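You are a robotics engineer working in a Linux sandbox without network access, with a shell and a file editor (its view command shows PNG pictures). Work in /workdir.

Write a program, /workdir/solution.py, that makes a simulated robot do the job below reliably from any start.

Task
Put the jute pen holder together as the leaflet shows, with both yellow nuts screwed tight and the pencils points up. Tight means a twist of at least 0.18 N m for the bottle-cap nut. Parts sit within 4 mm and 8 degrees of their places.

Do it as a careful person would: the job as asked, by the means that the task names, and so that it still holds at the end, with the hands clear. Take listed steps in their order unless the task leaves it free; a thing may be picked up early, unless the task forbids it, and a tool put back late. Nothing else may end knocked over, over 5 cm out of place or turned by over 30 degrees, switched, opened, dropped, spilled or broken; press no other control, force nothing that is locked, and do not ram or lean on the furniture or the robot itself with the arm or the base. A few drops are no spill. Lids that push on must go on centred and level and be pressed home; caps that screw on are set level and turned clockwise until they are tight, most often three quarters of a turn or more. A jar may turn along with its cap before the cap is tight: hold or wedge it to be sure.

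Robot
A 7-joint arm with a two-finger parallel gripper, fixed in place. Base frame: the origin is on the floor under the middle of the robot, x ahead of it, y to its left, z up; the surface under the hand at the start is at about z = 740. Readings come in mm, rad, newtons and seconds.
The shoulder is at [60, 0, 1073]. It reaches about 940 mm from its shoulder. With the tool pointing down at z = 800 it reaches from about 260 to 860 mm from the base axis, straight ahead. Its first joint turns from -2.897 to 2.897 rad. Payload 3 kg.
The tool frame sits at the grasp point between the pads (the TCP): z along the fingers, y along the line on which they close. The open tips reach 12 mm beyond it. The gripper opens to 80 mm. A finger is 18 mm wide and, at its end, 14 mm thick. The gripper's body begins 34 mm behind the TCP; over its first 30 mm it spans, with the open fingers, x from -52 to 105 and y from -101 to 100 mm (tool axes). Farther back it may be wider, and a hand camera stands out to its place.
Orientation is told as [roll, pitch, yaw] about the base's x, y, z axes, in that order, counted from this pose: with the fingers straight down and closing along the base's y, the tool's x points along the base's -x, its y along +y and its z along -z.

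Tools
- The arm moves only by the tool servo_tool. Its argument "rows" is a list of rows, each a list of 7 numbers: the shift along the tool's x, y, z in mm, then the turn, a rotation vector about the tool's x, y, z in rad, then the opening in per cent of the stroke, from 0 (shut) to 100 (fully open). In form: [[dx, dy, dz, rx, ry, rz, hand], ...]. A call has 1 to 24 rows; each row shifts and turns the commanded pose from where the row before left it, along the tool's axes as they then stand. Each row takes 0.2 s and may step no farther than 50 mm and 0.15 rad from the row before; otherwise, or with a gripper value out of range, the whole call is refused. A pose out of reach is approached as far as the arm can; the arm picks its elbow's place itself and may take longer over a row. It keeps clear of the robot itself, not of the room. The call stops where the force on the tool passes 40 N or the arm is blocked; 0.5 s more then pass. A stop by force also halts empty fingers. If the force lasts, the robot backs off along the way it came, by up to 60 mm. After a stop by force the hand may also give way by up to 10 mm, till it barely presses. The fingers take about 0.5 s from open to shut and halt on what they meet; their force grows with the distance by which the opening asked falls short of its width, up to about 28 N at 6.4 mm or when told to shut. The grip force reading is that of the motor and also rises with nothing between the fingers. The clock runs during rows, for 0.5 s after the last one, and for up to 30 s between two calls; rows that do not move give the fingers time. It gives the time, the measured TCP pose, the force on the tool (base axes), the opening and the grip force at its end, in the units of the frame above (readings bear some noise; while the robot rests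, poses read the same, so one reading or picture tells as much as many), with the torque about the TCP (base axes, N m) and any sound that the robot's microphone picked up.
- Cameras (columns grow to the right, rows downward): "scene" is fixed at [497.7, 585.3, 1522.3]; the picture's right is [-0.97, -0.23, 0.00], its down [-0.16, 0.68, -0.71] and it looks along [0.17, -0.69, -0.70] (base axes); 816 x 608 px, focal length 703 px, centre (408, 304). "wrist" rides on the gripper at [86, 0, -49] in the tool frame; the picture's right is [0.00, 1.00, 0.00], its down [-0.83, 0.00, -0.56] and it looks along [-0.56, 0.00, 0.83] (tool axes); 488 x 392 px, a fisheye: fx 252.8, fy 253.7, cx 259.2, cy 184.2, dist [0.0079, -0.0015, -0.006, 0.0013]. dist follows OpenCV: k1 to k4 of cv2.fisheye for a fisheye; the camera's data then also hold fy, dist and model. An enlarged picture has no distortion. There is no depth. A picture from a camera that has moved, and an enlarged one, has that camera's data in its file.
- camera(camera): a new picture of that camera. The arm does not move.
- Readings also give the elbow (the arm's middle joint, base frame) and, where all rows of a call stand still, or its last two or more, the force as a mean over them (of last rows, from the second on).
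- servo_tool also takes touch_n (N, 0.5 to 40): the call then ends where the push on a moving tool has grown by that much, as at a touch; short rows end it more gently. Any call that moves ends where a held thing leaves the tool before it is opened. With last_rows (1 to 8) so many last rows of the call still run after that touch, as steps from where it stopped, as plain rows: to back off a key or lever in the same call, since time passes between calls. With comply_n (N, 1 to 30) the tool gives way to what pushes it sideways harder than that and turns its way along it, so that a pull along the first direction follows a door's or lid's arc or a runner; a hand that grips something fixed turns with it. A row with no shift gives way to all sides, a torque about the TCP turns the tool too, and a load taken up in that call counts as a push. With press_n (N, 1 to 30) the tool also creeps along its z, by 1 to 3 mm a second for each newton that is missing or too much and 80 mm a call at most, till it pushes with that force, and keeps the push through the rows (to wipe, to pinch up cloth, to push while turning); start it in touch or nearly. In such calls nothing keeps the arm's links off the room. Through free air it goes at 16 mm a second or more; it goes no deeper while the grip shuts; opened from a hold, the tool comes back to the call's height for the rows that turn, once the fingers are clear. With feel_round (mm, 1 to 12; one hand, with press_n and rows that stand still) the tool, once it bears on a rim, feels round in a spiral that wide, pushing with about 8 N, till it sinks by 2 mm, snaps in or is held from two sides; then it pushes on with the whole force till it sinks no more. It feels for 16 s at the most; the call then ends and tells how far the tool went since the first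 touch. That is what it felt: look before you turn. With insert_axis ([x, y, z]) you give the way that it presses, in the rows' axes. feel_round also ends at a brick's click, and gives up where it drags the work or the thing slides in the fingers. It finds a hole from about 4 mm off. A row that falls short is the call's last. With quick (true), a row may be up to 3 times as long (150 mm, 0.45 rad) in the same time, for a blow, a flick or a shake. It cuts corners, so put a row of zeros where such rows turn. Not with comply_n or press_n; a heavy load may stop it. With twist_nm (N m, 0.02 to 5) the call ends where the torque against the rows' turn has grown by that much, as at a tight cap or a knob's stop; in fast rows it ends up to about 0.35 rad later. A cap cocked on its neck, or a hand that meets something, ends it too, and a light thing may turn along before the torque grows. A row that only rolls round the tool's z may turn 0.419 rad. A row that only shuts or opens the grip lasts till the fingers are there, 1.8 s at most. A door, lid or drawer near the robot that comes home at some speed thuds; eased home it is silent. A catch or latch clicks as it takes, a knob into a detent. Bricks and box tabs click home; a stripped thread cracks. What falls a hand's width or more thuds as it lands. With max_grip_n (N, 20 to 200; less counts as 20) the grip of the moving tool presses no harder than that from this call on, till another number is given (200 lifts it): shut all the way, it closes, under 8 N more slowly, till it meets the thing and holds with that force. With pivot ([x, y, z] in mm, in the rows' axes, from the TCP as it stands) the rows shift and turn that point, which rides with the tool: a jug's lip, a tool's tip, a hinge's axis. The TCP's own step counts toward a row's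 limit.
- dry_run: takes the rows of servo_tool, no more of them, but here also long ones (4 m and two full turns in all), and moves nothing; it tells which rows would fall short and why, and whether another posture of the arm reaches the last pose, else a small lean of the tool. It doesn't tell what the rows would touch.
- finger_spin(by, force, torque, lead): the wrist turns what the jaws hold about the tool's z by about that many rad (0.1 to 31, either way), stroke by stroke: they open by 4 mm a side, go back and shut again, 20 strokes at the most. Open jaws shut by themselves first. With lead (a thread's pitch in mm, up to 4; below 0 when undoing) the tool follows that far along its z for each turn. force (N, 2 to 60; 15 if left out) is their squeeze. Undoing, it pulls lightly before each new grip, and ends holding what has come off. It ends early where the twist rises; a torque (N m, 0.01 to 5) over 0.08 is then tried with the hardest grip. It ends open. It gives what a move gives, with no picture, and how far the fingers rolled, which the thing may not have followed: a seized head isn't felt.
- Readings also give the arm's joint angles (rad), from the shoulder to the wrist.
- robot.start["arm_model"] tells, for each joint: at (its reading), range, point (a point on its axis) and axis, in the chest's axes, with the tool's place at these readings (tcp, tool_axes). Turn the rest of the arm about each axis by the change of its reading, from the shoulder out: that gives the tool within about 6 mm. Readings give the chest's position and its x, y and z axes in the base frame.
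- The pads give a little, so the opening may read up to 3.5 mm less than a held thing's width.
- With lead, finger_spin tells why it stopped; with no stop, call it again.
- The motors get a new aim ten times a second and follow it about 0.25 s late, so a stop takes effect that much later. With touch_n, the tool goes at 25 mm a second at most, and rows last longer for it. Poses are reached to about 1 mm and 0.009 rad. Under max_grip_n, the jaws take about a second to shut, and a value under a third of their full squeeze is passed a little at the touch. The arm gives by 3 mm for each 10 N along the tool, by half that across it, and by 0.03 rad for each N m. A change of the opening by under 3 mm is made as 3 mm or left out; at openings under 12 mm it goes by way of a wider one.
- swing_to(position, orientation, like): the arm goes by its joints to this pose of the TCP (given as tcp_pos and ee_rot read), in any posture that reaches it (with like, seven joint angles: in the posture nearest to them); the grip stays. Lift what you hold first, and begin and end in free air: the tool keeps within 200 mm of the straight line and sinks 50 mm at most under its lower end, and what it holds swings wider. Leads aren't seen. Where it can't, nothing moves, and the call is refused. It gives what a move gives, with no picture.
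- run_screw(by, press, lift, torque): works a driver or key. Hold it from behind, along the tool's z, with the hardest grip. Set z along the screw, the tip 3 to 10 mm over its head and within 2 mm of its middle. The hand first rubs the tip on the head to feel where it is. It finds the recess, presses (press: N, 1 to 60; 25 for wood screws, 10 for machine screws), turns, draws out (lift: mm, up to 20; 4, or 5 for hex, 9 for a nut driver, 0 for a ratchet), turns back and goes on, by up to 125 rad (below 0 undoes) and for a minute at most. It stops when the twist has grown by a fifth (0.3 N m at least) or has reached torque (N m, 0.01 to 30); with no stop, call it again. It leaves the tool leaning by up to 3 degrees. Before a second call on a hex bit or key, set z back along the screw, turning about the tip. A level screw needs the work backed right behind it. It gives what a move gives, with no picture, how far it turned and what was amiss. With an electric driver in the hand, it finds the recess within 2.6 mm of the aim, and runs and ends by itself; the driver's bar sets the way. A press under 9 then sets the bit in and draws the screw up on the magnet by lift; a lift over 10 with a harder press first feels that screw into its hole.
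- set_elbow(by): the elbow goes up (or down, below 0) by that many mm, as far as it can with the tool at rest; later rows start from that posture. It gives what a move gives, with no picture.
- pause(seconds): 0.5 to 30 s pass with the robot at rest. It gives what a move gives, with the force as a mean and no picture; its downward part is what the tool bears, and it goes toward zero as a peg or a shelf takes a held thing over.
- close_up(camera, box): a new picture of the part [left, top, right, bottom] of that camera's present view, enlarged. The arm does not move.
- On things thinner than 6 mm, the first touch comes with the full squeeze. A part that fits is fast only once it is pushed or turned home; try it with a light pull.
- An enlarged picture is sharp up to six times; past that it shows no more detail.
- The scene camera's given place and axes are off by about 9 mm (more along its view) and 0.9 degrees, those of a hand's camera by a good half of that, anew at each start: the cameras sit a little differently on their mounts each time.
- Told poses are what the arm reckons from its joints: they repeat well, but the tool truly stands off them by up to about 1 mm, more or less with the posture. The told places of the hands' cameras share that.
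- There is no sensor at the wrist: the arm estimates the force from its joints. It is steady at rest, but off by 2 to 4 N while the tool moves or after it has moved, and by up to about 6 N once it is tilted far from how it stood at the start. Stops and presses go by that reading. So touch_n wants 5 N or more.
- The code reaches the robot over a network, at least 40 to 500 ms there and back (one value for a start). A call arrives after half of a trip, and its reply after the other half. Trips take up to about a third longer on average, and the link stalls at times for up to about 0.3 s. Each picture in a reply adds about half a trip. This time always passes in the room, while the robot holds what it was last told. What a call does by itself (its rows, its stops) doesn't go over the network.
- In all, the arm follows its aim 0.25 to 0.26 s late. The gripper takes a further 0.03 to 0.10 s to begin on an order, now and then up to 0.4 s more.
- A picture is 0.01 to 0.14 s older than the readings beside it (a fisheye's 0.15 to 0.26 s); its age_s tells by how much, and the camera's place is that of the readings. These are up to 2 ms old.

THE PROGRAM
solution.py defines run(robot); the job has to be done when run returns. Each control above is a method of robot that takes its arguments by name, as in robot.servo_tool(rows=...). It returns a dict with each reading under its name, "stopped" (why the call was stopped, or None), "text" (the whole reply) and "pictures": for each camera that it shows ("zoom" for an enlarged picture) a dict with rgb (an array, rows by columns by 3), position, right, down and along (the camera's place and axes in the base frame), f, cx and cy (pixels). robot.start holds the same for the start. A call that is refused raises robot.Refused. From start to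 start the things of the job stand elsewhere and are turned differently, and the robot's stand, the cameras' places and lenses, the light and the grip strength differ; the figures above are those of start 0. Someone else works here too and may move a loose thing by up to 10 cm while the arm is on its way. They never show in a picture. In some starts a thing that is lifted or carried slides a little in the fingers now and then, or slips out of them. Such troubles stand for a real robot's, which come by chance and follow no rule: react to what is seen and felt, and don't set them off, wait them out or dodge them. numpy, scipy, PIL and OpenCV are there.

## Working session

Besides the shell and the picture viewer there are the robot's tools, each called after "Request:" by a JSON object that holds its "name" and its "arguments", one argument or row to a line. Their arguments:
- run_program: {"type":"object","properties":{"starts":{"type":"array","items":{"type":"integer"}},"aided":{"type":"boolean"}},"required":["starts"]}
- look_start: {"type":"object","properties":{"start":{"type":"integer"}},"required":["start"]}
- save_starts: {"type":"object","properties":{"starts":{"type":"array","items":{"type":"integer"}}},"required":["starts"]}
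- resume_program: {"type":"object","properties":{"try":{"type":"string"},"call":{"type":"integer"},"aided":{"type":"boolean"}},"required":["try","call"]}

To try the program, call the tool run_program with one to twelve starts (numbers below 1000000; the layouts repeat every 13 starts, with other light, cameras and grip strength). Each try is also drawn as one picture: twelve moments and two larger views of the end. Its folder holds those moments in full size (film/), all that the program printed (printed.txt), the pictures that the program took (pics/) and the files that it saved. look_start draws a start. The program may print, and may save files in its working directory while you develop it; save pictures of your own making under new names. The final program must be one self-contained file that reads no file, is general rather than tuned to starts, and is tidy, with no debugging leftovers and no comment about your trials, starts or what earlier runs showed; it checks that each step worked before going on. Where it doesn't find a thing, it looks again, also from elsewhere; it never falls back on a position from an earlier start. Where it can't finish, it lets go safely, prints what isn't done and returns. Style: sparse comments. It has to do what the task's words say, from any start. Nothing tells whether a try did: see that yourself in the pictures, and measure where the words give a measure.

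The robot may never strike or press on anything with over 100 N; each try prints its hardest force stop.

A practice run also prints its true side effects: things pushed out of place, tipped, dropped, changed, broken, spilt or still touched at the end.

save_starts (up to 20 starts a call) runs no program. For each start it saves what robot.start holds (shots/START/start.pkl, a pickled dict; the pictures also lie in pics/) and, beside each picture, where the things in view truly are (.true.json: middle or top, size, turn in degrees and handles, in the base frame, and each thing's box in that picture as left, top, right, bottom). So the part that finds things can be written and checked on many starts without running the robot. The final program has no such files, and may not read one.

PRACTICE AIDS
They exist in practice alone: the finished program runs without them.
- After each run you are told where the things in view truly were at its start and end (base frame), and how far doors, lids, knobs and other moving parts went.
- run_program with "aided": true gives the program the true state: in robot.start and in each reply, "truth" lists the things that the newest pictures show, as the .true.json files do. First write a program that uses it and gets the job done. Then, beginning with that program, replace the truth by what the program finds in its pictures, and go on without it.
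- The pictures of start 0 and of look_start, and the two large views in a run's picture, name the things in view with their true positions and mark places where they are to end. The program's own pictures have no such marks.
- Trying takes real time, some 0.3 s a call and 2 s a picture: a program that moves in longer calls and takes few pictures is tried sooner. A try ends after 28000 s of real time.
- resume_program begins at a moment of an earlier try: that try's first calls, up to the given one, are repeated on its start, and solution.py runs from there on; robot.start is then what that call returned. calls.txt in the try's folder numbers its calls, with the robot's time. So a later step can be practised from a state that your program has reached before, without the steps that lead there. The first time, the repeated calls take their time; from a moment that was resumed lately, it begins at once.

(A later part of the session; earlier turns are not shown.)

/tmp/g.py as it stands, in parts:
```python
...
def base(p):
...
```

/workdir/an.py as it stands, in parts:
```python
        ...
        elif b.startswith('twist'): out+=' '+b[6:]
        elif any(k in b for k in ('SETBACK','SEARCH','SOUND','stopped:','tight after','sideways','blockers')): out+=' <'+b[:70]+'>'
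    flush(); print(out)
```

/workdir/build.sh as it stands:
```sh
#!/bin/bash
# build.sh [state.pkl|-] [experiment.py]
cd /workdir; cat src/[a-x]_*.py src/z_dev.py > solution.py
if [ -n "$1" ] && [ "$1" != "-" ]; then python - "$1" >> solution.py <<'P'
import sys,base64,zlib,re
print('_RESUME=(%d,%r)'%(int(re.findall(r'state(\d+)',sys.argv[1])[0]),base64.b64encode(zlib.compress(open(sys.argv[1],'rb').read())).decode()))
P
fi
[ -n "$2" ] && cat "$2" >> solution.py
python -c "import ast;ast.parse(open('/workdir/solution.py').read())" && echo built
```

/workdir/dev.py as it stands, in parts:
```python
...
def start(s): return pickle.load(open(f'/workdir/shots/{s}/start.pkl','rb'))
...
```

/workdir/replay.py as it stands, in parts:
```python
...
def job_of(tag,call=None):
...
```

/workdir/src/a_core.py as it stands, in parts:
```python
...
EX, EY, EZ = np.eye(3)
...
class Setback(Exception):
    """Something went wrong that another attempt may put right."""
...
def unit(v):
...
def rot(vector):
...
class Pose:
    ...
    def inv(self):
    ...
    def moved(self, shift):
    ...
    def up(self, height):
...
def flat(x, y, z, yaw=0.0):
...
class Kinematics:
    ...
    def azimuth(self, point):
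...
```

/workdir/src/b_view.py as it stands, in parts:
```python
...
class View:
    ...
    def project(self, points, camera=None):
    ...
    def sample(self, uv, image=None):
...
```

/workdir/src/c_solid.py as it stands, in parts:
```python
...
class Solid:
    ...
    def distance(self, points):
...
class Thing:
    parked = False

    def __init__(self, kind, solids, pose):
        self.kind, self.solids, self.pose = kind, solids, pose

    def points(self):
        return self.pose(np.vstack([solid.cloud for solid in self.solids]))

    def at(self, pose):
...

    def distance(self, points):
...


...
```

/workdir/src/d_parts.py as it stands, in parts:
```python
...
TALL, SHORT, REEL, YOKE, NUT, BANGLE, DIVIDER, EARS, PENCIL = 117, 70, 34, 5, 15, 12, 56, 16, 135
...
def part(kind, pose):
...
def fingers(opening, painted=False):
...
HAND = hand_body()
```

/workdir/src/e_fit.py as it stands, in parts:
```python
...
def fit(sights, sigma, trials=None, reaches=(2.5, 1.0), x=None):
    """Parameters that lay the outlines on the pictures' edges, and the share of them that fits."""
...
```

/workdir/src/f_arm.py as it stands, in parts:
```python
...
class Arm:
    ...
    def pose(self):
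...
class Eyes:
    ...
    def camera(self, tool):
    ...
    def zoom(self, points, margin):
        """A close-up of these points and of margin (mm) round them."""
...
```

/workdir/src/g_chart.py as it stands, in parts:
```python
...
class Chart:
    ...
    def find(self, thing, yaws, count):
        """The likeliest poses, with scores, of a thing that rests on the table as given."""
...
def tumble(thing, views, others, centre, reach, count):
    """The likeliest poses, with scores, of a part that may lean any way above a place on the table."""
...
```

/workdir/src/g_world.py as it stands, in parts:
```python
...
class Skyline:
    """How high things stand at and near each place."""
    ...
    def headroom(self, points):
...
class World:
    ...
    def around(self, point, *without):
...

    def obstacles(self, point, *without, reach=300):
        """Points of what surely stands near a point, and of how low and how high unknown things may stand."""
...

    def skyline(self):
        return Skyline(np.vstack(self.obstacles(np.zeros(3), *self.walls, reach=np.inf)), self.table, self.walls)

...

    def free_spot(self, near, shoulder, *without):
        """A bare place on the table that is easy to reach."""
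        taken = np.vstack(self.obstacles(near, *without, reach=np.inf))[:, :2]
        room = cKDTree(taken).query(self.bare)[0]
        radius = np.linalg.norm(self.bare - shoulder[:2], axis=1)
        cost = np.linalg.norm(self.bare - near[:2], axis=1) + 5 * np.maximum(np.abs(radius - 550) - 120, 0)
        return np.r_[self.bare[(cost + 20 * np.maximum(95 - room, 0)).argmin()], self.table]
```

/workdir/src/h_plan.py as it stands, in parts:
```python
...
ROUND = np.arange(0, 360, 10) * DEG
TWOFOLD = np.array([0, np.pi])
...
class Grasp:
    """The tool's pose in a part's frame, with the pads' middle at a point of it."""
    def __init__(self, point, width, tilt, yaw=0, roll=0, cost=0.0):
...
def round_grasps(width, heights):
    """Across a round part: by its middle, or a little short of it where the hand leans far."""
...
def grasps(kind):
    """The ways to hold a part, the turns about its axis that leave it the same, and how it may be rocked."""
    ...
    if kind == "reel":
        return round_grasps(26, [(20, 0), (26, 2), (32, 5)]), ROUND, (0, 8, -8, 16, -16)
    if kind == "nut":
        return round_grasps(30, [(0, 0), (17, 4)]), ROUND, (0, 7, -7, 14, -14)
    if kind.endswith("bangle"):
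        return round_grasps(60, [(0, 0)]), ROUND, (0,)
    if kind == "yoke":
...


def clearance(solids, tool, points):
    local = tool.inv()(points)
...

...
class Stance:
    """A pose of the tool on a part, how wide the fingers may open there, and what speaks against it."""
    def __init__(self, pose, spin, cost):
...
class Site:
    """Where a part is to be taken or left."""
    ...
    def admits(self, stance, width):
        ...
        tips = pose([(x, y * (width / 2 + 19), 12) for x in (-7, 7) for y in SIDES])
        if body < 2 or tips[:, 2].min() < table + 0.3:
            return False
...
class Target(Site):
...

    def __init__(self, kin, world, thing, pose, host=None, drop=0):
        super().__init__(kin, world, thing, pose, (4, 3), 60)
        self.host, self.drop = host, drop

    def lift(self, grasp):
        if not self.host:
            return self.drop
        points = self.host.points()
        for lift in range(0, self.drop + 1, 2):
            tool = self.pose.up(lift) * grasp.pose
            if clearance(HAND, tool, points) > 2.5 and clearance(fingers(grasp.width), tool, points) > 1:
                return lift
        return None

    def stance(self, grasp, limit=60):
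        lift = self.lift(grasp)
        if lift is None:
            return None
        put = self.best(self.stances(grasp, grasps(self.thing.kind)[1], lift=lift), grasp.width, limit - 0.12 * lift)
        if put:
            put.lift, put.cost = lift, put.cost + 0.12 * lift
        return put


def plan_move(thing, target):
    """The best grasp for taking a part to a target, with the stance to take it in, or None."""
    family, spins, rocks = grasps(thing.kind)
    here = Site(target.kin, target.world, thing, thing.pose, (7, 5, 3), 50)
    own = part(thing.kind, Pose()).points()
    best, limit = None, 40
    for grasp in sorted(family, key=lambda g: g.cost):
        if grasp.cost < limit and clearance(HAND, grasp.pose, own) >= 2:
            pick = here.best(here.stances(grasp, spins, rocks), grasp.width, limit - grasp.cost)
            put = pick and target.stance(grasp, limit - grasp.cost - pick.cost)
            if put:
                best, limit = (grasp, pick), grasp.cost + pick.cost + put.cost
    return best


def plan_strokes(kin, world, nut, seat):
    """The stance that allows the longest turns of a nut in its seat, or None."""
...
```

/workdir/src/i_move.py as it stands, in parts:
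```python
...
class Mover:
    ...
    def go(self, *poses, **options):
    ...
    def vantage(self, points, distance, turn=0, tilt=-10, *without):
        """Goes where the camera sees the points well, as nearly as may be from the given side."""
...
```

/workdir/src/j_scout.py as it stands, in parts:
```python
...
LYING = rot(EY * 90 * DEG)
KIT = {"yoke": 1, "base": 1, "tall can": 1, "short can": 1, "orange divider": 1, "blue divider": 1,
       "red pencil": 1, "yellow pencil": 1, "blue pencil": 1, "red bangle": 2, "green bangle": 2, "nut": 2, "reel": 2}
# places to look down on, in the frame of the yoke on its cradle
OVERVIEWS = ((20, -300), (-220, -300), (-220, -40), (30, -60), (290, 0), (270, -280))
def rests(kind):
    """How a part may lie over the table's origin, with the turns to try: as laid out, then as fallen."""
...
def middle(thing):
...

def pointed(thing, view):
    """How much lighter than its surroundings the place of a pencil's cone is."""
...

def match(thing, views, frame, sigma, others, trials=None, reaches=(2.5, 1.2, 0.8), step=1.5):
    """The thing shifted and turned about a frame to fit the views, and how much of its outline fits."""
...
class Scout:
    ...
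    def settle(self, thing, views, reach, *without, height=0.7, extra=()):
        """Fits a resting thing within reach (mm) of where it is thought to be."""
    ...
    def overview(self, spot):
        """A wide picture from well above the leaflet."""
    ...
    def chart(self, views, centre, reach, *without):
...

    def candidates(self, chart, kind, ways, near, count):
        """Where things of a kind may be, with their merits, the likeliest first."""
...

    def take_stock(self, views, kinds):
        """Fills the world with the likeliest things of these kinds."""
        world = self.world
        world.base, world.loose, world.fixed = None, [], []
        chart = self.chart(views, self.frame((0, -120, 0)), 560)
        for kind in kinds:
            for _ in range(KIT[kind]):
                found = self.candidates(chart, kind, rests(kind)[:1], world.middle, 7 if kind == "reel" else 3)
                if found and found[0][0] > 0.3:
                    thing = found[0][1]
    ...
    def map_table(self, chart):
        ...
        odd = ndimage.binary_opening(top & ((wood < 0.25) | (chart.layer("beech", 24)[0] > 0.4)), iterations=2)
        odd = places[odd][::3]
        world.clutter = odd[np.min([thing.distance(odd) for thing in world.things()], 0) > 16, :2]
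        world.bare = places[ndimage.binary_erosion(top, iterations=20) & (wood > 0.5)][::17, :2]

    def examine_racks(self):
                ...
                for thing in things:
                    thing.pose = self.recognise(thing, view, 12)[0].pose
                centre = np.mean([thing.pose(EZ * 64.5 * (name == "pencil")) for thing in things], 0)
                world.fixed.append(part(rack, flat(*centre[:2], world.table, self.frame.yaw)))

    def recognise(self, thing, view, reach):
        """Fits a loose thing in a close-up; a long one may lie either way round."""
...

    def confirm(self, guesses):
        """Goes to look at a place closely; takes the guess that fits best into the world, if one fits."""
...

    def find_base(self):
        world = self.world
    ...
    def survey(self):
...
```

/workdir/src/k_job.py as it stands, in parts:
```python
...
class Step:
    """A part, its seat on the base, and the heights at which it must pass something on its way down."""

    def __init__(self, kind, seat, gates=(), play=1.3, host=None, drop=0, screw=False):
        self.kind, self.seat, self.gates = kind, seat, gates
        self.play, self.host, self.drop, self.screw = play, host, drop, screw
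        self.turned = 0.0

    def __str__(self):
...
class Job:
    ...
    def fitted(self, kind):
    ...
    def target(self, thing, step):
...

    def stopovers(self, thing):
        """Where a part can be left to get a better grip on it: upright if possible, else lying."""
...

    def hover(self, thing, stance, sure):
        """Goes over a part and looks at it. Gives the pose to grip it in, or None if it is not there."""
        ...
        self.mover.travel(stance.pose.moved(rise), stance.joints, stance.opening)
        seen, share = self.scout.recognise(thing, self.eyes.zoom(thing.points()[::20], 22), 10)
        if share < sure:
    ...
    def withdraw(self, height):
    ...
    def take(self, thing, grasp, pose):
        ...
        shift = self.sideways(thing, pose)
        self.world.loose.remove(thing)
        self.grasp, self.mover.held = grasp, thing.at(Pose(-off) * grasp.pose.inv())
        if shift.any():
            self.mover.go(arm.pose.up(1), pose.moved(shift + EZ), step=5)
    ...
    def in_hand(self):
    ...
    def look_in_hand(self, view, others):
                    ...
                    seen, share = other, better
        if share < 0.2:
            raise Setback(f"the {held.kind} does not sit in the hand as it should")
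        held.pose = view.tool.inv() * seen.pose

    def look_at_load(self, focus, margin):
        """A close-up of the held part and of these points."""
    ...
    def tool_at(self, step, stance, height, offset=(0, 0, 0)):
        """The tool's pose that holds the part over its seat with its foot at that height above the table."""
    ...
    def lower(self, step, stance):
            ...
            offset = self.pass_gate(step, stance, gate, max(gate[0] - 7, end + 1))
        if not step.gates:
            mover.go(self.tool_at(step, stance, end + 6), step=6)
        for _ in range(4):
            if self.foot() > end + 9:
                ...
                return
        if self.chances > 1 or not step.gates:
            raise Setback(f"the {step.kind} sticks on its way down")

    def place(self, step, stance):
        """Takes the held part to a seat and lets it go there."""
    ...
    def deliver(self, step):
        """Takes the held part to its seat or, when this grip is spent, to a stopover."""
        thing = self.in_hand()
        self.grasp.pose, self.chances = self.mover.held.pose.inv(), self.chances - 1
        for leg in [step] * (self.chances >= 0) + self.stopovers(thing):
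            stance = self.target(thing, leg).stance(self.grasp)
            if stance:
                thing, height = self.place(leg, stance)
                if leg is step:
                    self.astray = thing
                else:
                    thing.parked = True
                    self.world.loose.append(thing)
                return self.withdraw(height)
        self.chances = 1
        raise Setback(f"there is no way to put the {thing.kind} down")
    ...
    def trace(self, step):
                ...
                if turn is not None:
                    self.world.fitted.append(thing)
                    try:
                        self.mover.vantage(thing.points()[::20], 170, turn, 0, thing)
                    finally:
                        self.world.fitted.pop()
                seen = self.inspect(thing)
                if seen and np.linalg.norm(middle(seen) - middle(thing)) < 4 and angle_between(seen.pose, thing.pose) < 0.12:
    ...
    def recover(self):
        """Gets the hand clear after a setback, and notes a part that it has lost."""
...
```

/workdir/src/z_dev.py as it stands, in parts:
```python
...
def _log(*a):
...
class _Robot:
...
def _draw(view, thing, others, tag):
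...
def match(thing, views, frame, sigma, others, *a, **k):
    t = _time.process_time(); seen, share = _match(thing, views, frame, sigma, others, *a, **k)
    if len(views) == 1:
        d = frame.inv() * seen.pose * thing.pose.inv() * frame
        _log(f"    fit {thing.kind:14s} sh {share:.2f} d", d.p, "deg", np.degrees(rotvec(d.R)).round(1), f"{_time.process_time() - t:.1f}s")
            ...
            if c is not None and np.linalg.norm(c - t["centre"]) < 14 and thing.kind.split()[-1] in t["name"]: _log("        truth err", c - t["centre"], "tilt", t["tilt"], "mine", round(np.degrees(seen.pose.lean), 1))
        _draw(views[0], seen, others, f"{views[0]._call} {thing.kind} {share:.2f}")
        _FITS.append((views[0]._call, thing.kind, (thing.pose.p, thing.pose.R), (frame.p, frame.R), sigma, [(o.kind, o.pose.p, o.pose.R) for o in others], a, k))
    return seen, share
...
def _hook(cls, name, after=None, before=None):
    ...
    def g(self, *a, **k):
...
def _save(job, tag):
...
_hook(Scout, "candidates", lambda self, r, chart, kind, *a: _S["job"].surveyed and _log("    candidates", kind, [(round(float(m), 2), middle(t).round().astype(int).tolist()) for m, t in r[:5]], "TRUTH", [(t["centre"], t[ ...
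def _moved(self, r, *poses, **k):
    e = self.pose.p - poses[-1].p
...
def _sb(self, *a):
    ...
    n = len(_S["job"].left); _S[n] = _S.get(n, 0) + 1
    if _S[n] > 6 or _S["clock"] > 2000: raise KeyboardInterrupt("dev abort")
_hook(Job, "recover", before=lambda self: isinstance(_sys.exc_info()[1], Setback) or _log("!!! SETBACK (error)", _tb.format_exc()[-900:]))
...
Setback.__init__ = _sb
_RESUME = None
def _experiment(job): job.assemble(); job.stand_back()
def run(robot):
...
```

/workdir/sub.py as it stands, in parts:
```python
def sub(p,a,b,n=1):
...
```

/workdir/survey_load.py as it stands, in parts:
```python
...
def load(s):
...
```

View /workdir/v/a.png

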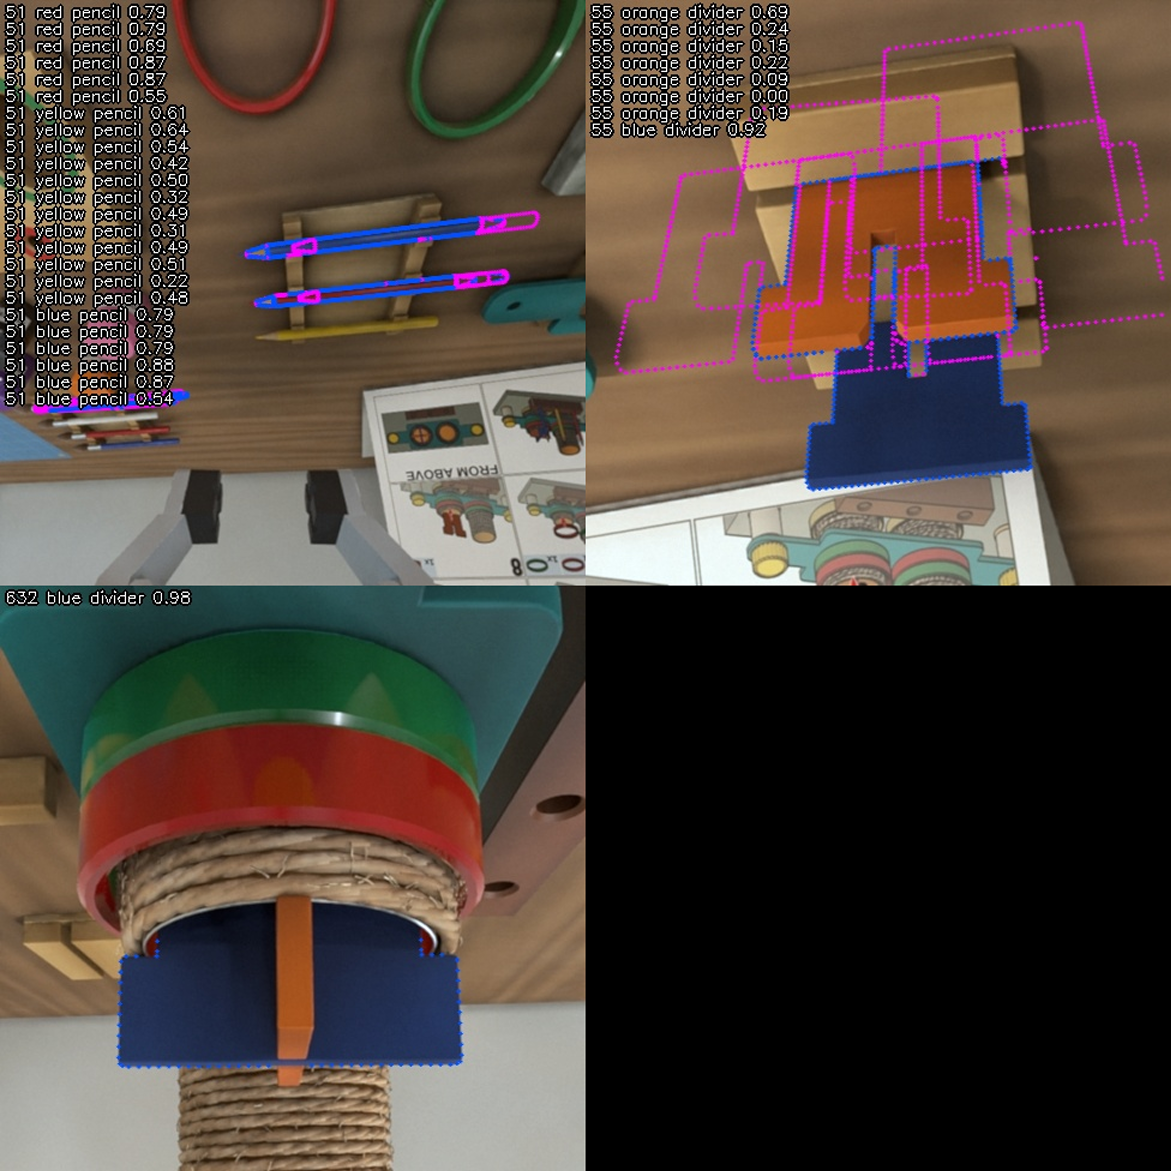

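```bash
cd /workdir && cp -r src src_bak5 && python - <<'E'
from sub import sub
# ---- planning
sub('h_plan.py','''    if kind == "nut":
        return round_grasps(30, [(0, 0), (17, 4)]), ROUND, (0, 7, -7, 14, -14)
''','''    if kind == "nut":
        from_below = [Grasp((0, 0, NUT - h), 30, t, cost=-12) for t, h in ((130, 13.5), (126, 17), (-144, 15))]
        return round_grasps(30, [(0, 0), (17, 4)]) + from_below, ROUND, (0, 7, -7, 14, -14)
''')
sub('h_plan.py','''def clearance(solids, tool, points):''','''def pinches(kind):
    """Where a part can be taken at all: a point, the axis that the pads close on, and the width there."""
    if kind.endswith("can"):
        top = TALL if kind == "tall can" else SHORT
        return [((0, 0, z), "y", 50) for z in (top - 15, top - 5, top / 2, 10)] + [((0, 23, top - 6), "y", 4)]
    if kind == "reel":
        return [((0, 0, z), "y", 26) for z in (17, 30, 5)] + [((0, 0, REEL / 2), "z", REEL)]
    if kind == "nut":
        return [((0, 0, z), "y", 30) for z in (11, 4)] + [((0, 0, NUT / 2), "z", NUT)]
    if kind.endswith("bangle"):
        return [((0, 0, 8), "y", 60), ((0, 28, 7), "y", 4), ((0, 28, BANGLE / 2), "z", BANGLE)]
    if kind == "yoke":
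        return [((x, 0, 3), "y", 68 if x < 66 else 32) for x in (0, 25, 55, 79, 112)] + [((0, 24, 2.5), "z", YOKE)]
    if kind.endswith("divider"):
        return [((0, 0, 48), "x", 50), ((0, 0, 20), "x", 40), ((0, 0, 28), "z", DIVIDER),
                *(((x, 0, z), "y", 4) for x, z in ((0, 50), (18, 50), (13, 28), (13, 7)))]
    return [((0, 0, z), "y", 7) for z in (65, 85, 45, 105, 20)]


def rough_grasps(kind):
    """Ways to get hold of an awkwardly placed part, down to the very corners of the pads."""
    found = []
    for rank, (point, line, width) in enumerate(pinches(kind)):
        corner = 8 + (width / 12 if kind.endswith(("can", "bangle")) else 0)
        shifts = (0, 0), (0, 6), (7, 6), (-7, 6), (corner, corner), (-corner, corner)
        for side, angle, (x, back) in itertools.product((0, 180), range(-170, 170, 17), shifts):
            turns = {"x": (angle, 90 + side, 0), "y": (angle, side, 0), "z": (0, angle, 90 - side)}[line]
            grasp = Grasp(point, width, *turns)
            grasp.pose = grasp.pose * Pose((x, 0, -back))
            grasp.cost = rank + min(grasp.cost, 4) + 0.03 * (x * x + back * back)
            found += [grasp] * (side == 0 or line == "z" or any(point[:2]))
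    return found


def clearance(solids, tool, points):''')
sub('h_plan.py','tips[:, 2].min() < table + 0.3','tips[:, 2].min() < table - 0.5')
sub('h_plan.py','''    def __init__(self, kin, world, thing, pose, host=None, drop=0):
        super().__init__(kin, world, thing, pose, (4, 3), 60)
        self.host, self.drop = host, drop

    def lift(self, grasp):
        if not self.host:
            return self.drop
        points = self.host.points()
        for lift in range(0, self.drop + 1, 2):
            tool = self.pose.up(lift) * grasp.pose
            if clearance(HAND, tool, points) > 2.5 and clearance(fingers(grasp.width), tool, points) > 1:
                return lift
        return None

    def stance(self, grasp, limit=60):
        lift = self.lift(grasp)
        if lift is None:
            return None
        put = self.best(self.stances(grasp, grasps(self.thing.kind)[1], lift=lift), grasp.width, limit - 0.12 * lift)
        if put:
            put.lift, put.cost = lift, put.cost + 0.12 * lift
        return put


def plan_move(thing, target):
    """The best grasp for taking a part to a target, with the stance to take it in, or None."""
    family, spins, rocks = grasps(thing.kind)
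    here = Site(target.kin, target.world, thing, thing.pose, (7, 5, 3), 50)
    own = part(thing.kind, Pose()).points()
    best, limit = None, 40
    for grasp in sorted(family, key=lambda g: g.cost):
        if grasp.cost < limit and clearance(HAND, grasp.pose, own) >= 2:
            pick = here.best(here.stances(grasp, spins, rocks), grasp.width, limit - grasp.cost)
            put = pick and target.stance(grasp, limit - grasp.cost - pick.cost)
            if put:
                best, limit = (grasp, pick), grasp.cost + pick.cost + put.cost
    return best
''','''    def __init__(self, kin, world, thing, pose, host=None, drop=0):
        super().__init__(kin, world, thing, pose, (4, 3), 60)
        self.host, self.drop = host, drop

    def lifts(self, grasp):
        if not self.host:
            return range(0, self.drop + 1, 4)
        points = self.host.points()
        for lift in range(0, self.drop + 1, 2):
            tool = self.pose.up(lift) * grasp.pose
            if clearance(HAND, tool, points) > 2.5 and clearance(fingers(grasp.width), tool, points) > 1:
                return [lift]
        return []

    def stance(self, grasp, limit=60):
        for lift in self.lifts(grasp):
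            fall = lift * (0.12 if self.host else 0.5)
            put = self.best(self.stances(grasp, grasps(self.thing.kind)[1], lift=lift), grasp.width, limit - fall)
            if put:
                put.lift, put.cost = lift, put.cost + fall
                return put
        return None


def plan_move(kin, world, thing, target=None, rough=False):
    """The best grasp for taking a part, to a target if one is given, with the stance to take it in, or None."""
    family, spins, rocks = grasps(thing.kind)
    if rough:
        family, spins, rocks = rough_grasps(thing.kind), spins[::1 + len(spins) // 30], (0, 15, -15)
    here = Site(kin, world, thing, thing.pose, (7, 5, 3), 50)
    own = part(thing.kind, Pose()).points()
    best, limit = None, 40
    for grasp in sorted(family, key=lambda g: g.cost):
        stances = grasp.cost < limit and here.stances(grasp, spins, rocks)
        if stances and clearance(HAND + fingers(grasp.width + 10), grasp.pose, own) >= 2:
            pick = here.best(stances, grasp.width, limit - grasp.cost)
            put = pick and (target.stance(grasp, limit - grasp.cost - pick.cost) if target else Stance(None, 0, 0))
            if put:
                best, limit = (grasp, pick), grasp.cost + pick.cost + put.cost
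    return best
''')
sub('k_job.py','''    def __init__(self, kind, seat, gates=(), play=1.3, host=None, drop=0, screw=False):
        self.kind, self.seat, self.gates = kind, seat, gates
        self.play, self.host, self.drop, self.screw = play, host, drop, screw
        self.turned = 0.0
''','''    def __init__(self, kind, seat, gates=(), play=1.3, host=None, drop=0, screw=False):
        self.kind, self.seat, self.gates = kind, seat, gates
        self.play, self.host, self.drop, self.screw = play, host, drop, screw
        self.turned = self.detours = 0
''')
sub('c_solid.py','''    parked = False

''','')
s=open('src/k_job.py').read()
a=s.index('    def stopovers('); b=s.index('    def hover(')
s=s[:a]+'''    def stopovers(self, thing, *attitudes):
        """Where a part can be left to get a better grip on it: upright if possible, else lying."""
        world, kind = self.world, thing.kind
        spot, to_base = world.free_spot(thing, self.arm.kin.shoulder), world.base.pose.inv()
        if kind == "yoke":
            yield Step(kind, to_base * self.scout.frame.up(16))
        for attitude in [rest.R for rest, _ in rests(kind)] + list(attitudes):
            alike = len(grasps(kind)[1]) > 2 and attitude[2, 2] > 0.999
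            for yaw in ROUND[::36 if alike else 5]:
                turn = rot(EZ * yaw) @ attitude
                points = part(kind, Pose(R=turn)).points()
                foot = *points[:, :2].mean(0), points[:, 2].min() - 0.5
                yield Step(kind, to_base * Pose(spot - foot, turn), drop=12)

    # ------------------------------------------------------------ taking

    def plan(self, thing, step=None, rough=False):
        return plan_move(self.arm.kin, self.world, thing, step and self.target(thing, step), rough)

    def plan_aside(self, thing):
        plans = (self.plan(thing, stopover) for stopover in self.stopovers(thing))
        return self.plan(thing) and next((plan for plan in plans if plan), None)

    def blockers(self, thing):
        """The loose parts that keep the hand from a part, the likeliest first."""
        world = self.world
        loose, world.loose = world.loose, [thing]
        plan = self.plan(thing) or self.plan(thing, rough=True)
        world.loose = loose
        room = {other: clearance(HAND + fingers(plan[1].opening), plan[1].pose, other.points())
                for other in loose if plan and other is not thing}
        return sorted((other for other in room if room[other] < 5), key=room.get)

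    def choose(self, things, step):
        """A part with a grasp and a stance to take it in, and whether it can go straight to its seat."""
        things = sorted(things, key=lambda thing: np.linalg.norm(thing.pose.p - self.arm.kin.shoulder))
        awkward = []
        for thing in things:
            plan = self.plan(thing, step)
            if plan and (sum(p.cost for p in plan) < 11 or step.detours or step.kind.endswith(("yoke", "pencil"))):
                return thing, *plan, True
            awkward += [(thing, *plan, True)] if plan else []
        for thing in things:
            plan = self.plan_aside(thing) or (not awkward and self.plan(thing, rough=True))
            if plan:
                return thing, *plan, False
        if awkward:
            return awkward[0]
        for other in self.blockers(things[0]):
            plan = self.plan_aside(other)
            if plan:
                return other, *plan, False
        self.doubt(things[0])
        raise Setback(f"the {step.kind} cannot be gripped where it is")

    def doubt(self, thing):
        self.world.loose.remove(thing)
        self.astray = thing

'''+s[b:]
open('src/k_job.py','w').write(s)
sub('k_job.py','''            self.world.loose.remove(thing)
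            self.astray = thing
        elif''','''            self.doubt(thing)
        elif''')
sub('g_world.py','''    def free_spot(self, near, shoulder, *without):
        """A bare place on the table that is easy to reach."""
        taken = np.vstack(self.obstacles(near, *without, reach=np.inf))[:, :2]
        room = cKDTree(taken).query(self.bare)[0]
        radius = np.linalg.norm(self.bare - shoulder[:2], axis=1)
        cost = np.linalg.norm(self.bare - near[:2], axis=1) + 5 * np.maximum(np.abs(radius - 550) - 120, 0)
        return np.r_[self.bare[(cost + 20 * np.maximum(95 - room, 0)).argmin()], self.table]''','''    def free_spot(self, thing, shoulder):
        """A bare place on the table that is easy to reach and has room for the thing."""
        near, needed = thing.pose.p, 135 if thing.kind == "yoke" else 95
        taken = np.vstack(self.obstacles(near, thing, reach=np.inf))[:, :2]
        room = cKDTree(taken).query(self.bare)[0]
        radius = np.linalg.norm(self.bare - shoulder[:2], axis=1)
        cost = np.linalg.norm(self.bare - near[:2], axis=1) + 5 * np.maximum(np.abs(radius - 550) - 120, 0)
        return np.r_[self.bare[(cost + 20 * np.maximum(needed - room, 0)).argmin()], self.table]''')
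E
python - <<'E'
exec(open('/workdir/replay.py').read())
for r in sorted(glob.glob('/workdir/runs/019_*')):
    job=job_of(r.split('/')[-1]+'/'); w=job.world
    taken=np.vstack(w.obstacles(w.middle,reach=np.inf))[:,:2]; room=cKDTree(taken).query(w.bare)[0]
    rad=np.linalg.norm(w.bare-job.arm.kin.shoulder[:2],axis=1)
    y=[t for t in w.loose if t.kind=='yoke'][0]; s=w.free_spot(y,job.arm.kin.shoulder)
    print(r[-7:],len(w.bare),room.max().round(),'spot',job.scout.frame.inv()(s)[:2].round(),cKDTree(taken).query(s[:2])[0].__round__(),np.linalg.norm(s[:2]-job.arm.kin.shoulder[:2]).round())
E
```

```text
start39 1996 139.0 spot [-111. -379.] 114 538.0
start41 1513 203.0 spot [-258. -292.] 126 664.0
start42 1594 174.0 spot [ 511. -288.] 132 347.0
start43 1680 217.0 spot [ 373. -295.] 139 547.0
start44 1846 143.0 spot [ 468. -292.] 139 457.0
start45 1544 147.0 spot [ 244. -296.] 110 355.0
start46 1535 206.0 spot [-281. -365.] 119 688.0
start47 1559 128.0 spot [ 483. -371.] 128 482.0
start48 1440 175.0 spot [ 520. -295.] 135 450.0
start49 1328 215.0 spot [ 430. -292.] 138 554.0
start50 1567 196.0 spot [ 512. -288.] 135 376.0
start51 1575 213.0 spot [ -14. -322.] 118 445.0
```

```bash
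cd /workdir && python - <<'E'
from sub import sub
sub('k_job.py','''        spot, to_base = world.free_spot(thing, self.arm.kin.shoulder), world.base.pose.inv()
''','''        spot, sky, to_base = world.free_spot(thing, self.arm.kin.shoulder), world.skyline(thing), world.base.pose.inv()
''')
sub('k_job.py','''                foot = *points[:, :2].mean(0), points[:, 2].min() - 0.5
                yield Step(kind, to_base * Pose(spot - foot, turn), drop=12)
''','''                place = spot - (*points[:, :2].mean(0), points[:, 2].min() - 0.5)
                if kind != "yoke" or sky.headroom(points + place) > 0:
                    yield Step(kind, to_base * Pose(place, turn), drop=12)
''')
sub('g_world.py','''    def skyline(self):
        return Skyline(np.vstack(self.obstacles(np.zeros(3), *self.walls, reach=np.inf)), self.table, self.walls)''','''    def skyline(self, *without):
        points = np.vstack(self.obstacles(np.zeros(3), *self.walls, *without, reach=np.inf))
        return Skyline(points, self.table, self.walls)''')
sub('k_job.py','''        if share < 0.2:
            raise Setback(f"the {held.kind} does not sit in the hand as it should")
        held.pose = view.tool.inv() * seen.pose
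''','''        if share > 0.2:
            held.pose = view.tool.inv() * seen.pose
        elif self.chances >= 0:
            raise Setback(f"the {held.kind} does not sit in the hand as it should")
''')
sub('k_job.py','''        if not step.gates:
            mover.go(self.tool_at(step, stance, end + 6), step=6)
''','''        if not step.gates:
            mover.go(self.tool_at(step, stance, end + 25), step=6)
''')
sub('k_job.py','''        if self.chances > 1 or not step.gates:
''','''        if self.chances > 1:
''')
sub('k_job.py','''        thing = self.in_hand()
        self.grasp.pose, self.chances = self.mover.held.pose.inv(), self.chances - 1
        for leg in [step] * (self.chances >= 0) + self.stopovers(thing):
            stance = self.target(thing, leg).stance(self.grasp)
            if stance:
                thing, height = self.place(leg, stance)
                if leg is step:
                    self.astray = thing
                else:
                    thing.parked = True
                    self.world.loose.append(thing)
                return self.withdraw(height)
''','''        self.chances -= 1
        if self.chances < 0:
            self.look_at_load(self.in_hand().pose.p, 15)
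        thing, self.grasp.pose = self.in_hand(), self.mover.held.pose.inv()
        for leg in itertools.chain([step] * (self.chances >= 0), self.stopovers(thing, thing.pose.R)):
            stance = self.target(thing, leg).stance(self.grasp)
            if stance:
                thing, height = self.place(leg, stance)
                step.detours += 1
                if leg is step or np.sin(2 * thing.pose.lean) > 0.02:
                    self.astray = thing
                else:
                    self.world.loose.append(thing)
                return self.withdraw(height)
''')
sub('k_job.py','''                    self.world.fitted.append(thing)
                    try:
                        self.mover.vantage(thing.points()[::20], 170, turn, 0, thing)
                    finally:
                        self.world.fitted.pop()
''','''                    self.scout.face(thing, turn)
''')

# ---- scout
sub('j_scout.py','''       "red pencil": 1, "yellow pencil": 1, "blue pencil": 1,''','''       "blue pencil": 1, "red pencil": 1, "yellow pencil": 1,''')
s=open('src/j_scout.py').read()
a=s.index('    def candidates('); b=s.index('    def take_stock(')
s=s[:a]+'''    def merit(self, score, thing, share, near):
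        """How likely a fit is to be the part. Look-alikes lie among the clutter at the bench's outskirts."""
        world, centre = self.world, middle(thing)
        if any(other.kind == thing.kind != "base" and np.linalg.norm(middle(other) - centre) < 11 for other in world.things()):
            return 0
        away = min(np.linalg.norm(centre - near), 300) + 4 * max(np.linalg.norm(centre - world.middle) - 400, 0)
        cluttered = (np.linalg.norm(world.clutter - centre[:2], axis=1) < 15).any()
        return 0.7 * score + 1.4 * share - away / 1500 - 0.4 * cluttered

    def candidates(self, chart, kind, ways, near, count):
        """Where things of a kind may rest on the table, with their merits, the likeliest first."""
        found = []
        for rest, yaws in ways:
            for score, pose in chart.find(part(kind, rest), yaws, count):
                if score > 0.15:
                    thing, share = self.settle(part(kind, pose), chart.views, 12, height=0.01)
                    found.append((self.merit(score, thing, share, near), thing))
        return sorted(found, key=lambda pair: -pair[0])

    def leaning(self, kind, views, centre, reach):
        """Scores, fits and shares of a part that may lie on other things or lean against them."""
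        others, fine = self.world.things(), views[0].dist is None
        found = tumble(part(kind, Pose()), views, others, np.r_[centre[:2], self.world.table], reach, 3)
        for score, pose in found:
            thing = part(kind, pose)
            centre = middle(thing)
            attitudes = [pose.R @ rot(turn) for turn in look_alike_turns(kind)] if fine else [pose.R]
            if fine and pose is found[0][1] and kind in ("nut", "reel", "short can"):
                attitudes += [np.eye(3), *(rot(EZ * yaw) @ LYING for yaw in ROUND[::4])]
            for attitude in attitudes:
                guess = thing.at(Pose(centre, attitude @ pose.R.T) * pose.moved(-centre))
                seen, share = match(guess, views, Pose(centre), (5, 5, 5, 0.15, 0.15, 0.15), self.world.around(centre),
                                    None, (6, 4, 2.5, 1.2, 0.8) if fine else (5, 4, 3), 2)
                yield score, right_way_up(seen), share

'''+s[b:]
a=s.index('    def confirm('); b=s.index('    def find_base(')
s=s[:a]+'''    def face(self, thing, turn):
        """Goes to look at the place where a thing may be."""
        self.world.loose.append(thing)
        try:
            self.mover.vantage(thing.points()[::20], 180, turn, 0, thing)
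        finally:
            self.world.loose.pop()

    def confirm(self, guesses):
        """Looks at a place from two sides; takes the part into the world if it is there."""
        world, seen, views = self.world, guesses[0], []
        for turn in (-50, 50):
            try:
                self.face(seen, turn + 60 * (self.searches - 1))
            except Setback:
                continue
            views.append(self.eyes.zoom(seen.points()[::20], 30))
        if not views:
            return False
        level = [guess for guess in guesses if np.sin(2 * guess.pose.lean) < 0.02]
        fits = [(*self.recognise(guess, views, 14), 0) for guess in level]
        if not any(share > 0.8 for _, share, _ in fits):
            fits += [(thing, share, 0.06) for _, thing, share in self.leaning(seen.kind, views, middle(seen), 70)]
        seen, share, freedom = max(fits, key=lambda fit: fit[1] - fit[2] + telltale(fit[0], views))
        if share - freedom > self.sure:
            world.loose.append(seen)
            world.unclutter(seen)
        return share - freedom > self.sure

    def search(self, kind, near):
        """Looks for a missing part from more and more places."""
        near = np.r_[near[:2], self.world.table]
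        spots = sorted((self.frame((u, v, 0)) for u, v in OVERVIEWS), key=lambda spot: np.linalg.norm(spot - near))
        aside = rot(EZ * self.arm.kin.azimuth(near)) @ EY * 70
        self.searches += 1
        views, tried = self.overview(near - aside), []
        for spot in (near + aside, *spots):
            views += self.overview(spot)
            if not views:
                continue
            ranked = self.candidates(self.chart(views[-3:], spot, 330), kind, rests(kind), near, 5)
            ranked += [(self.merit(*fit, near) - 0.3, fit[1]) for fit in self.leaning(kind, views[-3:], spot, 200)]
            found = [thing for merit, thing in sorted(ranked, key=lambda pair: -pair[0]) if merit > 0.6 / self.searches]
            for _ in range(3):
                found = [thing for thing in found if all(np.linalg.norm(middle(thing) - p) > 20 for p in tried)]
                if found:
                    tried.append(middle(found[0]))
                    if self.confirm([thing for thing in found if np.linalg.norm(middle(thing) - tried[-1]) < 45]):
                        self.searches = 0
                        return
        raise Setback(f"the {kind} is not to be found")

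'''+s[b:]
open('src/j_scout.py','w').write(s)
sub('g_world.py','''    def obstacles(self''','''    def unclutter(self, *things):
        """What has been recognised is no longer clutter."""
        places = np.column_stack([self.clutter, np.full(len(self.clutter), self.table)])
        self.clutter = self.clutter[np.min([thing.distance(places) for thing in things], 0) > 16]

    def obstacles(self''')
sub('j_scout.py','''        odd = places[odd][::3]
        world.clutter = odd[np.min([thing.distance(odd) for thing in world.things()], 0) > 16, :2]
''','''        world.clutter = places[odd][::3, :2]
        world.unclutter(*world.things())
''')
sub('j_scout.py','''                    thing.pose = self.recognise(thing, view, 12)[0].pose
                centre = np.mean([thing.pose(EZ * 64.5 * (name == "pencil")) for thing in things], 0)
                world.fixed.append(part(rack, flat(*centre[:2], world.table, self.frame.yaw)))
''','''                    thing.pose = self.recognise(thing, [view], 12)[0].pose
                centre = np.median([thing.pose(EZ * 64.5 * (name == "pencil")) for thing in things], 0)
                world.fixed.append(part(rack, flat(*centre[:2], world.table, self.frame.yaw)))
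                world.unclutter(world.fixed[-1])
''')
sub('j_scout.py','''        world.base, world.loose, world.fixed = None, [], []
''','''        world.base, world.loose, world.fixed, world.clutter = None, [], [], np.zeros((0, 2))
''')
sub('j_scout.py','''                found = self.candidates(chart, kind, rests(kind)[:1], world.middle, 7 if kind == "reel" else 3)
''','''                near = middle(world.loose[-1]) if kind in RACK_MATES and world.loose else world.middle
                found = self.candidates(chart, kind, rests(kind)[:1], near, 7 if kind == "reel" else 3)
''')
sub('j_scout.py','''# places to look down on''','''RACK_MATES = ("blue divider", "red pencil", "yellow pencil")
# places to look down on''')
s=open('src/j_scout.py').read()
a=s.index('def pointed('); b=s.index('def match(')
s=s[:a]+'''def look_alike_turns(kind):
    """Turns of a part that hardly change its silhouette."""
    if kind.endswith("divider"):
        return [EY * angle for angle in ROUND[::9]]
    return [EX * angle for angle in TWOFOLD[:1 + kind.endswith(("pencil", "can", "nut"))]]


def turned_over(thing):
    centre = Pose(middle(thing), thing.pose.R)
    return thing.at(centre * Pose(R=rot(EY * np.pi)) * centre.inv() * thing.pose)


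def right_way_up(thing):
    return turned_over(thing) if thing.pose.R[2, 2] < 0 and len(look_alike_turns(thing.kind)) == 1 else thing


def telltale(thing, views):
    """Speaks for a pose where a pencil's cone is lighter than its surroundings."""
    if not thing.kind.endswith("pencil"):
        return 0
    cone, scores = thing.pose([(0, 0, z) for z in (118.5, 120.5, 122.5, 124.5)]), []
    for view in views:
        side = unit(np.cross(thing.pose.R[:, 2], cone[0] - view.camera.p))
        left, centre, right = (view.sample(view.project(cone + side * k)[None]).mean() + 10 for k in (-7, 0, 7))
        scores.append(np.clip(np.log(2 * centre / (left + right)), -0.15, 0.15))
    return np.mean(scores)


'''+s[b:]
a=s.index('    def recognise('); b=s.index('    def face(')
s=s[:a]+'''    def recognise(self, thing, views, reach):
        """Fits a loose thing in close-ups; a long one may lie either way round."""
        guesses = [thing]
        if thing.pose.lean > 0.3 and thing.kind.endswith(("pencil", "can", "divider")):
            guesses = [way.at(way.pose.moved(thing.pose.R[:, 2] * shift))
                       for way in (thing, turned_over(thing)) for shift in (0, -14, 14)]
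        seen, share = max((self.settle(guess, views, reach, thing) for guess in guesses),
                          key=lambda pair: pair[1] + telltale(pair[0], views))
        for angle in ROUND[::6] if share < 0.75 else ():
            guess = seen.at(thing.pose.moved(rot(EZ * angle) @ EX * 2 * reach))
            other, better = self.settle(guess, views, reach, thing)
            if better > share + 0.1:
                seen, share = other, better
        return seen, share

'''+s[b:]
open('src/j_scout.py','w').write(s)
sub('k_job.py','self.scout.recognise(thing, self.eyes.zoom(thing.points()[::20], 22), 10)','self.scout.recognise(thing, [self.eyes.zoom(thing.points()[::20], 22)], 10)')
E
grep -n "=== STEP" runs/019_start47/log.txt | head -20; ls runs/019_start47/state*
```

```text
1:[   0    0.0] === STEP fit the short can [33. 16. 18.]
78:[  82  151.2] === STEP fit the tall can [-33.  16.  18.]
106:[ 108  190.3] === STEP fit the reel [-105.   16.   18.]
143:[ 136  240.7] === STEP fit the reel [105.  16.  18.]
178:[ 163  294.9] === STEP fit the yoke [ 0. 16. 52.]
250:[ 206  364.8] === STEP fit the nut [105.  16.  60.]
274:[ 232  402.5] === STEP tighten the nut [105.  16.  57.]
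331:[ 290  549.1] === STEP fit the nut [-105.   16.   60.]
359:[ 316  588.1] === STEP tighten the nut [-105.   16.   57.]
428:[ 387  751.7] === STEP fit the red bangle [-33.  16.  57.]
463:[ 414  797.6] === STEP fit the green bangle [33. 16. 57.]
498:[ 441  839.6] === STEP fit the green bangle [-33.  16.  69.]
534:[ 468  887.5] === STEP fit the red bangle [33. 16. 69.]
570:[ 495  932.0] === STEP fit the orange divider [33. 16. 48.]
601:[ 527  981.5] === STEP fit the blue divider [33. 16. 48.]
646:[ 559 1036.2] === STEP fit the red pencil [-42. -41.  20.]
689:[ 586 1088.8] === STEP fit the yellow pencil [  0. -41.  20.]
732:[ 613 1144.6] === STEP fit the blue pencil [ 42. -41.  20.]
runs/019_start47/state0057.pkl
runs/019_start47/state0082.pkl
runs/019_start47/state0108.pkl
runs/019_start47/state0136.pkl
runs/019_start47/state0163.pkl
runs/019_start47/state0206.pkl
runs/019_start47/state0232.pkl
runs/019_start47/state0290.pkl
runs/019_start47/state0316.pkl
runs/019_start47/state0387.pkl
runs/019_start47/state0414.pkl
runs/019_start47/state0441.pkl
runs/019_start47/state0468.pkl
runs/019_start47/state0495.pkl
runs/019_start47/state0527.pkl
runs/019_start47/state0559.pkl
runs/019_start47/state0586.pkl
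runs/019_start47/state0613.pkl
```

```bash
cd /workdir && python - <<'E'
from sub import sub
sub('z_dev.py','''    if len(views) == 1:
        d = frame.inv()''','''    if views[0].dist is None:
        d = frame.inv()''')
sub('z_dev.py','''        _draw(views[0], seen, others, f"{views[0]._call} {thing.kind} {share:.2f}")
''','''        if len(views) == 1: _draw(views[0], seen, others, f"{views[0]._call} {thing.kind} {share:.2f}")
        else: _S["views"] = views
''')
sub('z_dev.py','''def _moved(self''','''def _truth(kind): return [(t["centre"], t["yaw"], t["tilt"]) for t in _S["last"].get("truth") or [] if all(w in t["name"] for w in kind.split())]
def _confirmed(self, r, guesses):
    th = self.world.loose[-1] if r else guesses[0]
    _log("  CONFIRM", r, th.kind, middle(th).round(1), "tilt", round(np.degrees(np.arccos(np.clip(th.pose.R[2, 2], -1, 1)))), "TRUTH", _truth(th.kind))
    for v in _S.pop("views", []): _draw(v, th, self.world.around(middle(th), th), f"{v._call} {th.kind} {r}")
_hook(Scout, "confirm", _confirmed)
_plan = Job.plan
def _timed(self, thing, step=None, rough=False):
    t = _time.process_time(); r = _plan(self, thing, step, rough)
    if rough or _time.process_time() - t > 8: _log(f"  planning rough={rough} {bool(r)} {_time.process_time() - t:.1f}s")
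    return r
Job.plan = _timed
def _moved(self''')
sub('z_dev.py','''    if _S[n] > 6 or _S["clock"] > 2000:''','''    if _S[n] > _LIM[0] or _S["clock"] > _LIM[1]:''')
sub('z_dev.py','''_RESUME = None
''','''_RESUME = None; _LIM = [6, 2000]
''')
s=open('an.py').read().replace("'sideways','blockers'","'sideways','blockers','CONFIRM','planning','FORCED'").replace("b[:70]","b[:130 if 'CONFIRM' in b else 70]"); open('an.py','w').write(s)
E
cat > x_lay.py <<'E'
def _experiment(job):
    job.scout.survey(); job.surveyed = True
    w = job.world
    kinds = ["nut"] + [["short can", "reel"], ["orange divider", "yoke"], ["red pencil", "tall can"]][int(abs(job.arm.robot.start["tcp_pos"][1])) % 3]
    for kind in kinds:
        _log("=== STEP lay the", kind, "[")
        step = [s for s in job.left if s.kind == kind][0]
        try:
            for _ in range(4):
                th = min((t for t in w.loose if t.kind == kind), key=lambda t: abs(np.linalg.norm(t.pose.p[:2]) - 550))
                legs = [s for s in job.stopovers(th) if (s.seat.lean > 1 or kind == "yoke") and s.drop]
                leg, plan = next((l, p) for l in legs for p in [job.plan(th, l)] if p)
                pose = job.hover(th, plan[1], 0.58)
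                if pose is None:
                    w.loose.remove(th); job.scout.search(kind, th.pose.p); continue
                job.chances = -1; job.take(th, plan[0], pose); break
            for _ in range(3):
                try:
                    job.grasp.pose = job.mover.held.pose.inv()
                    leg, st = next((l, p) for l in legs for p in [job.target(job.in_hand(), l).stance(job.grasp)] if p)
                    th, h = job.place(leg, st); job.withdraw(h); break
                except Setback: job.recover()
            job.scout.search(kind, middle(th))
            th = w.loose[-1]
            if kind == "nut":
                for turn in (0, 70, 160, -70):
                    job.scout.face(th, turn); v = job.eyes.zoom(th.points()[::20], 10); _draw(v, th.at(th.pose.up(500)), [], "nut")
            _save(job, kind)
            _log("  planning direct", (lambda p: p and [round(q.cost, 1) for q in p])(job.plan(th, step)))
            plan = job.plan_aside(th); pose = job.hover(th, plan[1], 0.58); job.chances = 0; job.take(th, plan[0], pose)
            for _ in range(3):
                try: job.deliver(step); break
                except Setback: job.recover()
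            job.scout.confirm([w.loose.pop()])
        except Exception:
            _log("SETBACK-exc", _tb.format_exc()[-500:]); job.recover()
            if job.mover.held: return
_LIM = [12, 1200]
E
./build.sh - x_lay.py; python - <<'E'
import pickle
for s in range(13):
    st=pickle.load(open(f'/workdir/shots/{s}/start.pkl','rb')); print(s,int(abs(st['tcp_pos'][1]))%3,end='; ')
E
```

```text
built
0 1; 1 1; 2 1; 3 2; 4 2; 5 2; 6 0; 7 2; 8 2; 9 2; 10 2; 11 0; 12 1; 
```

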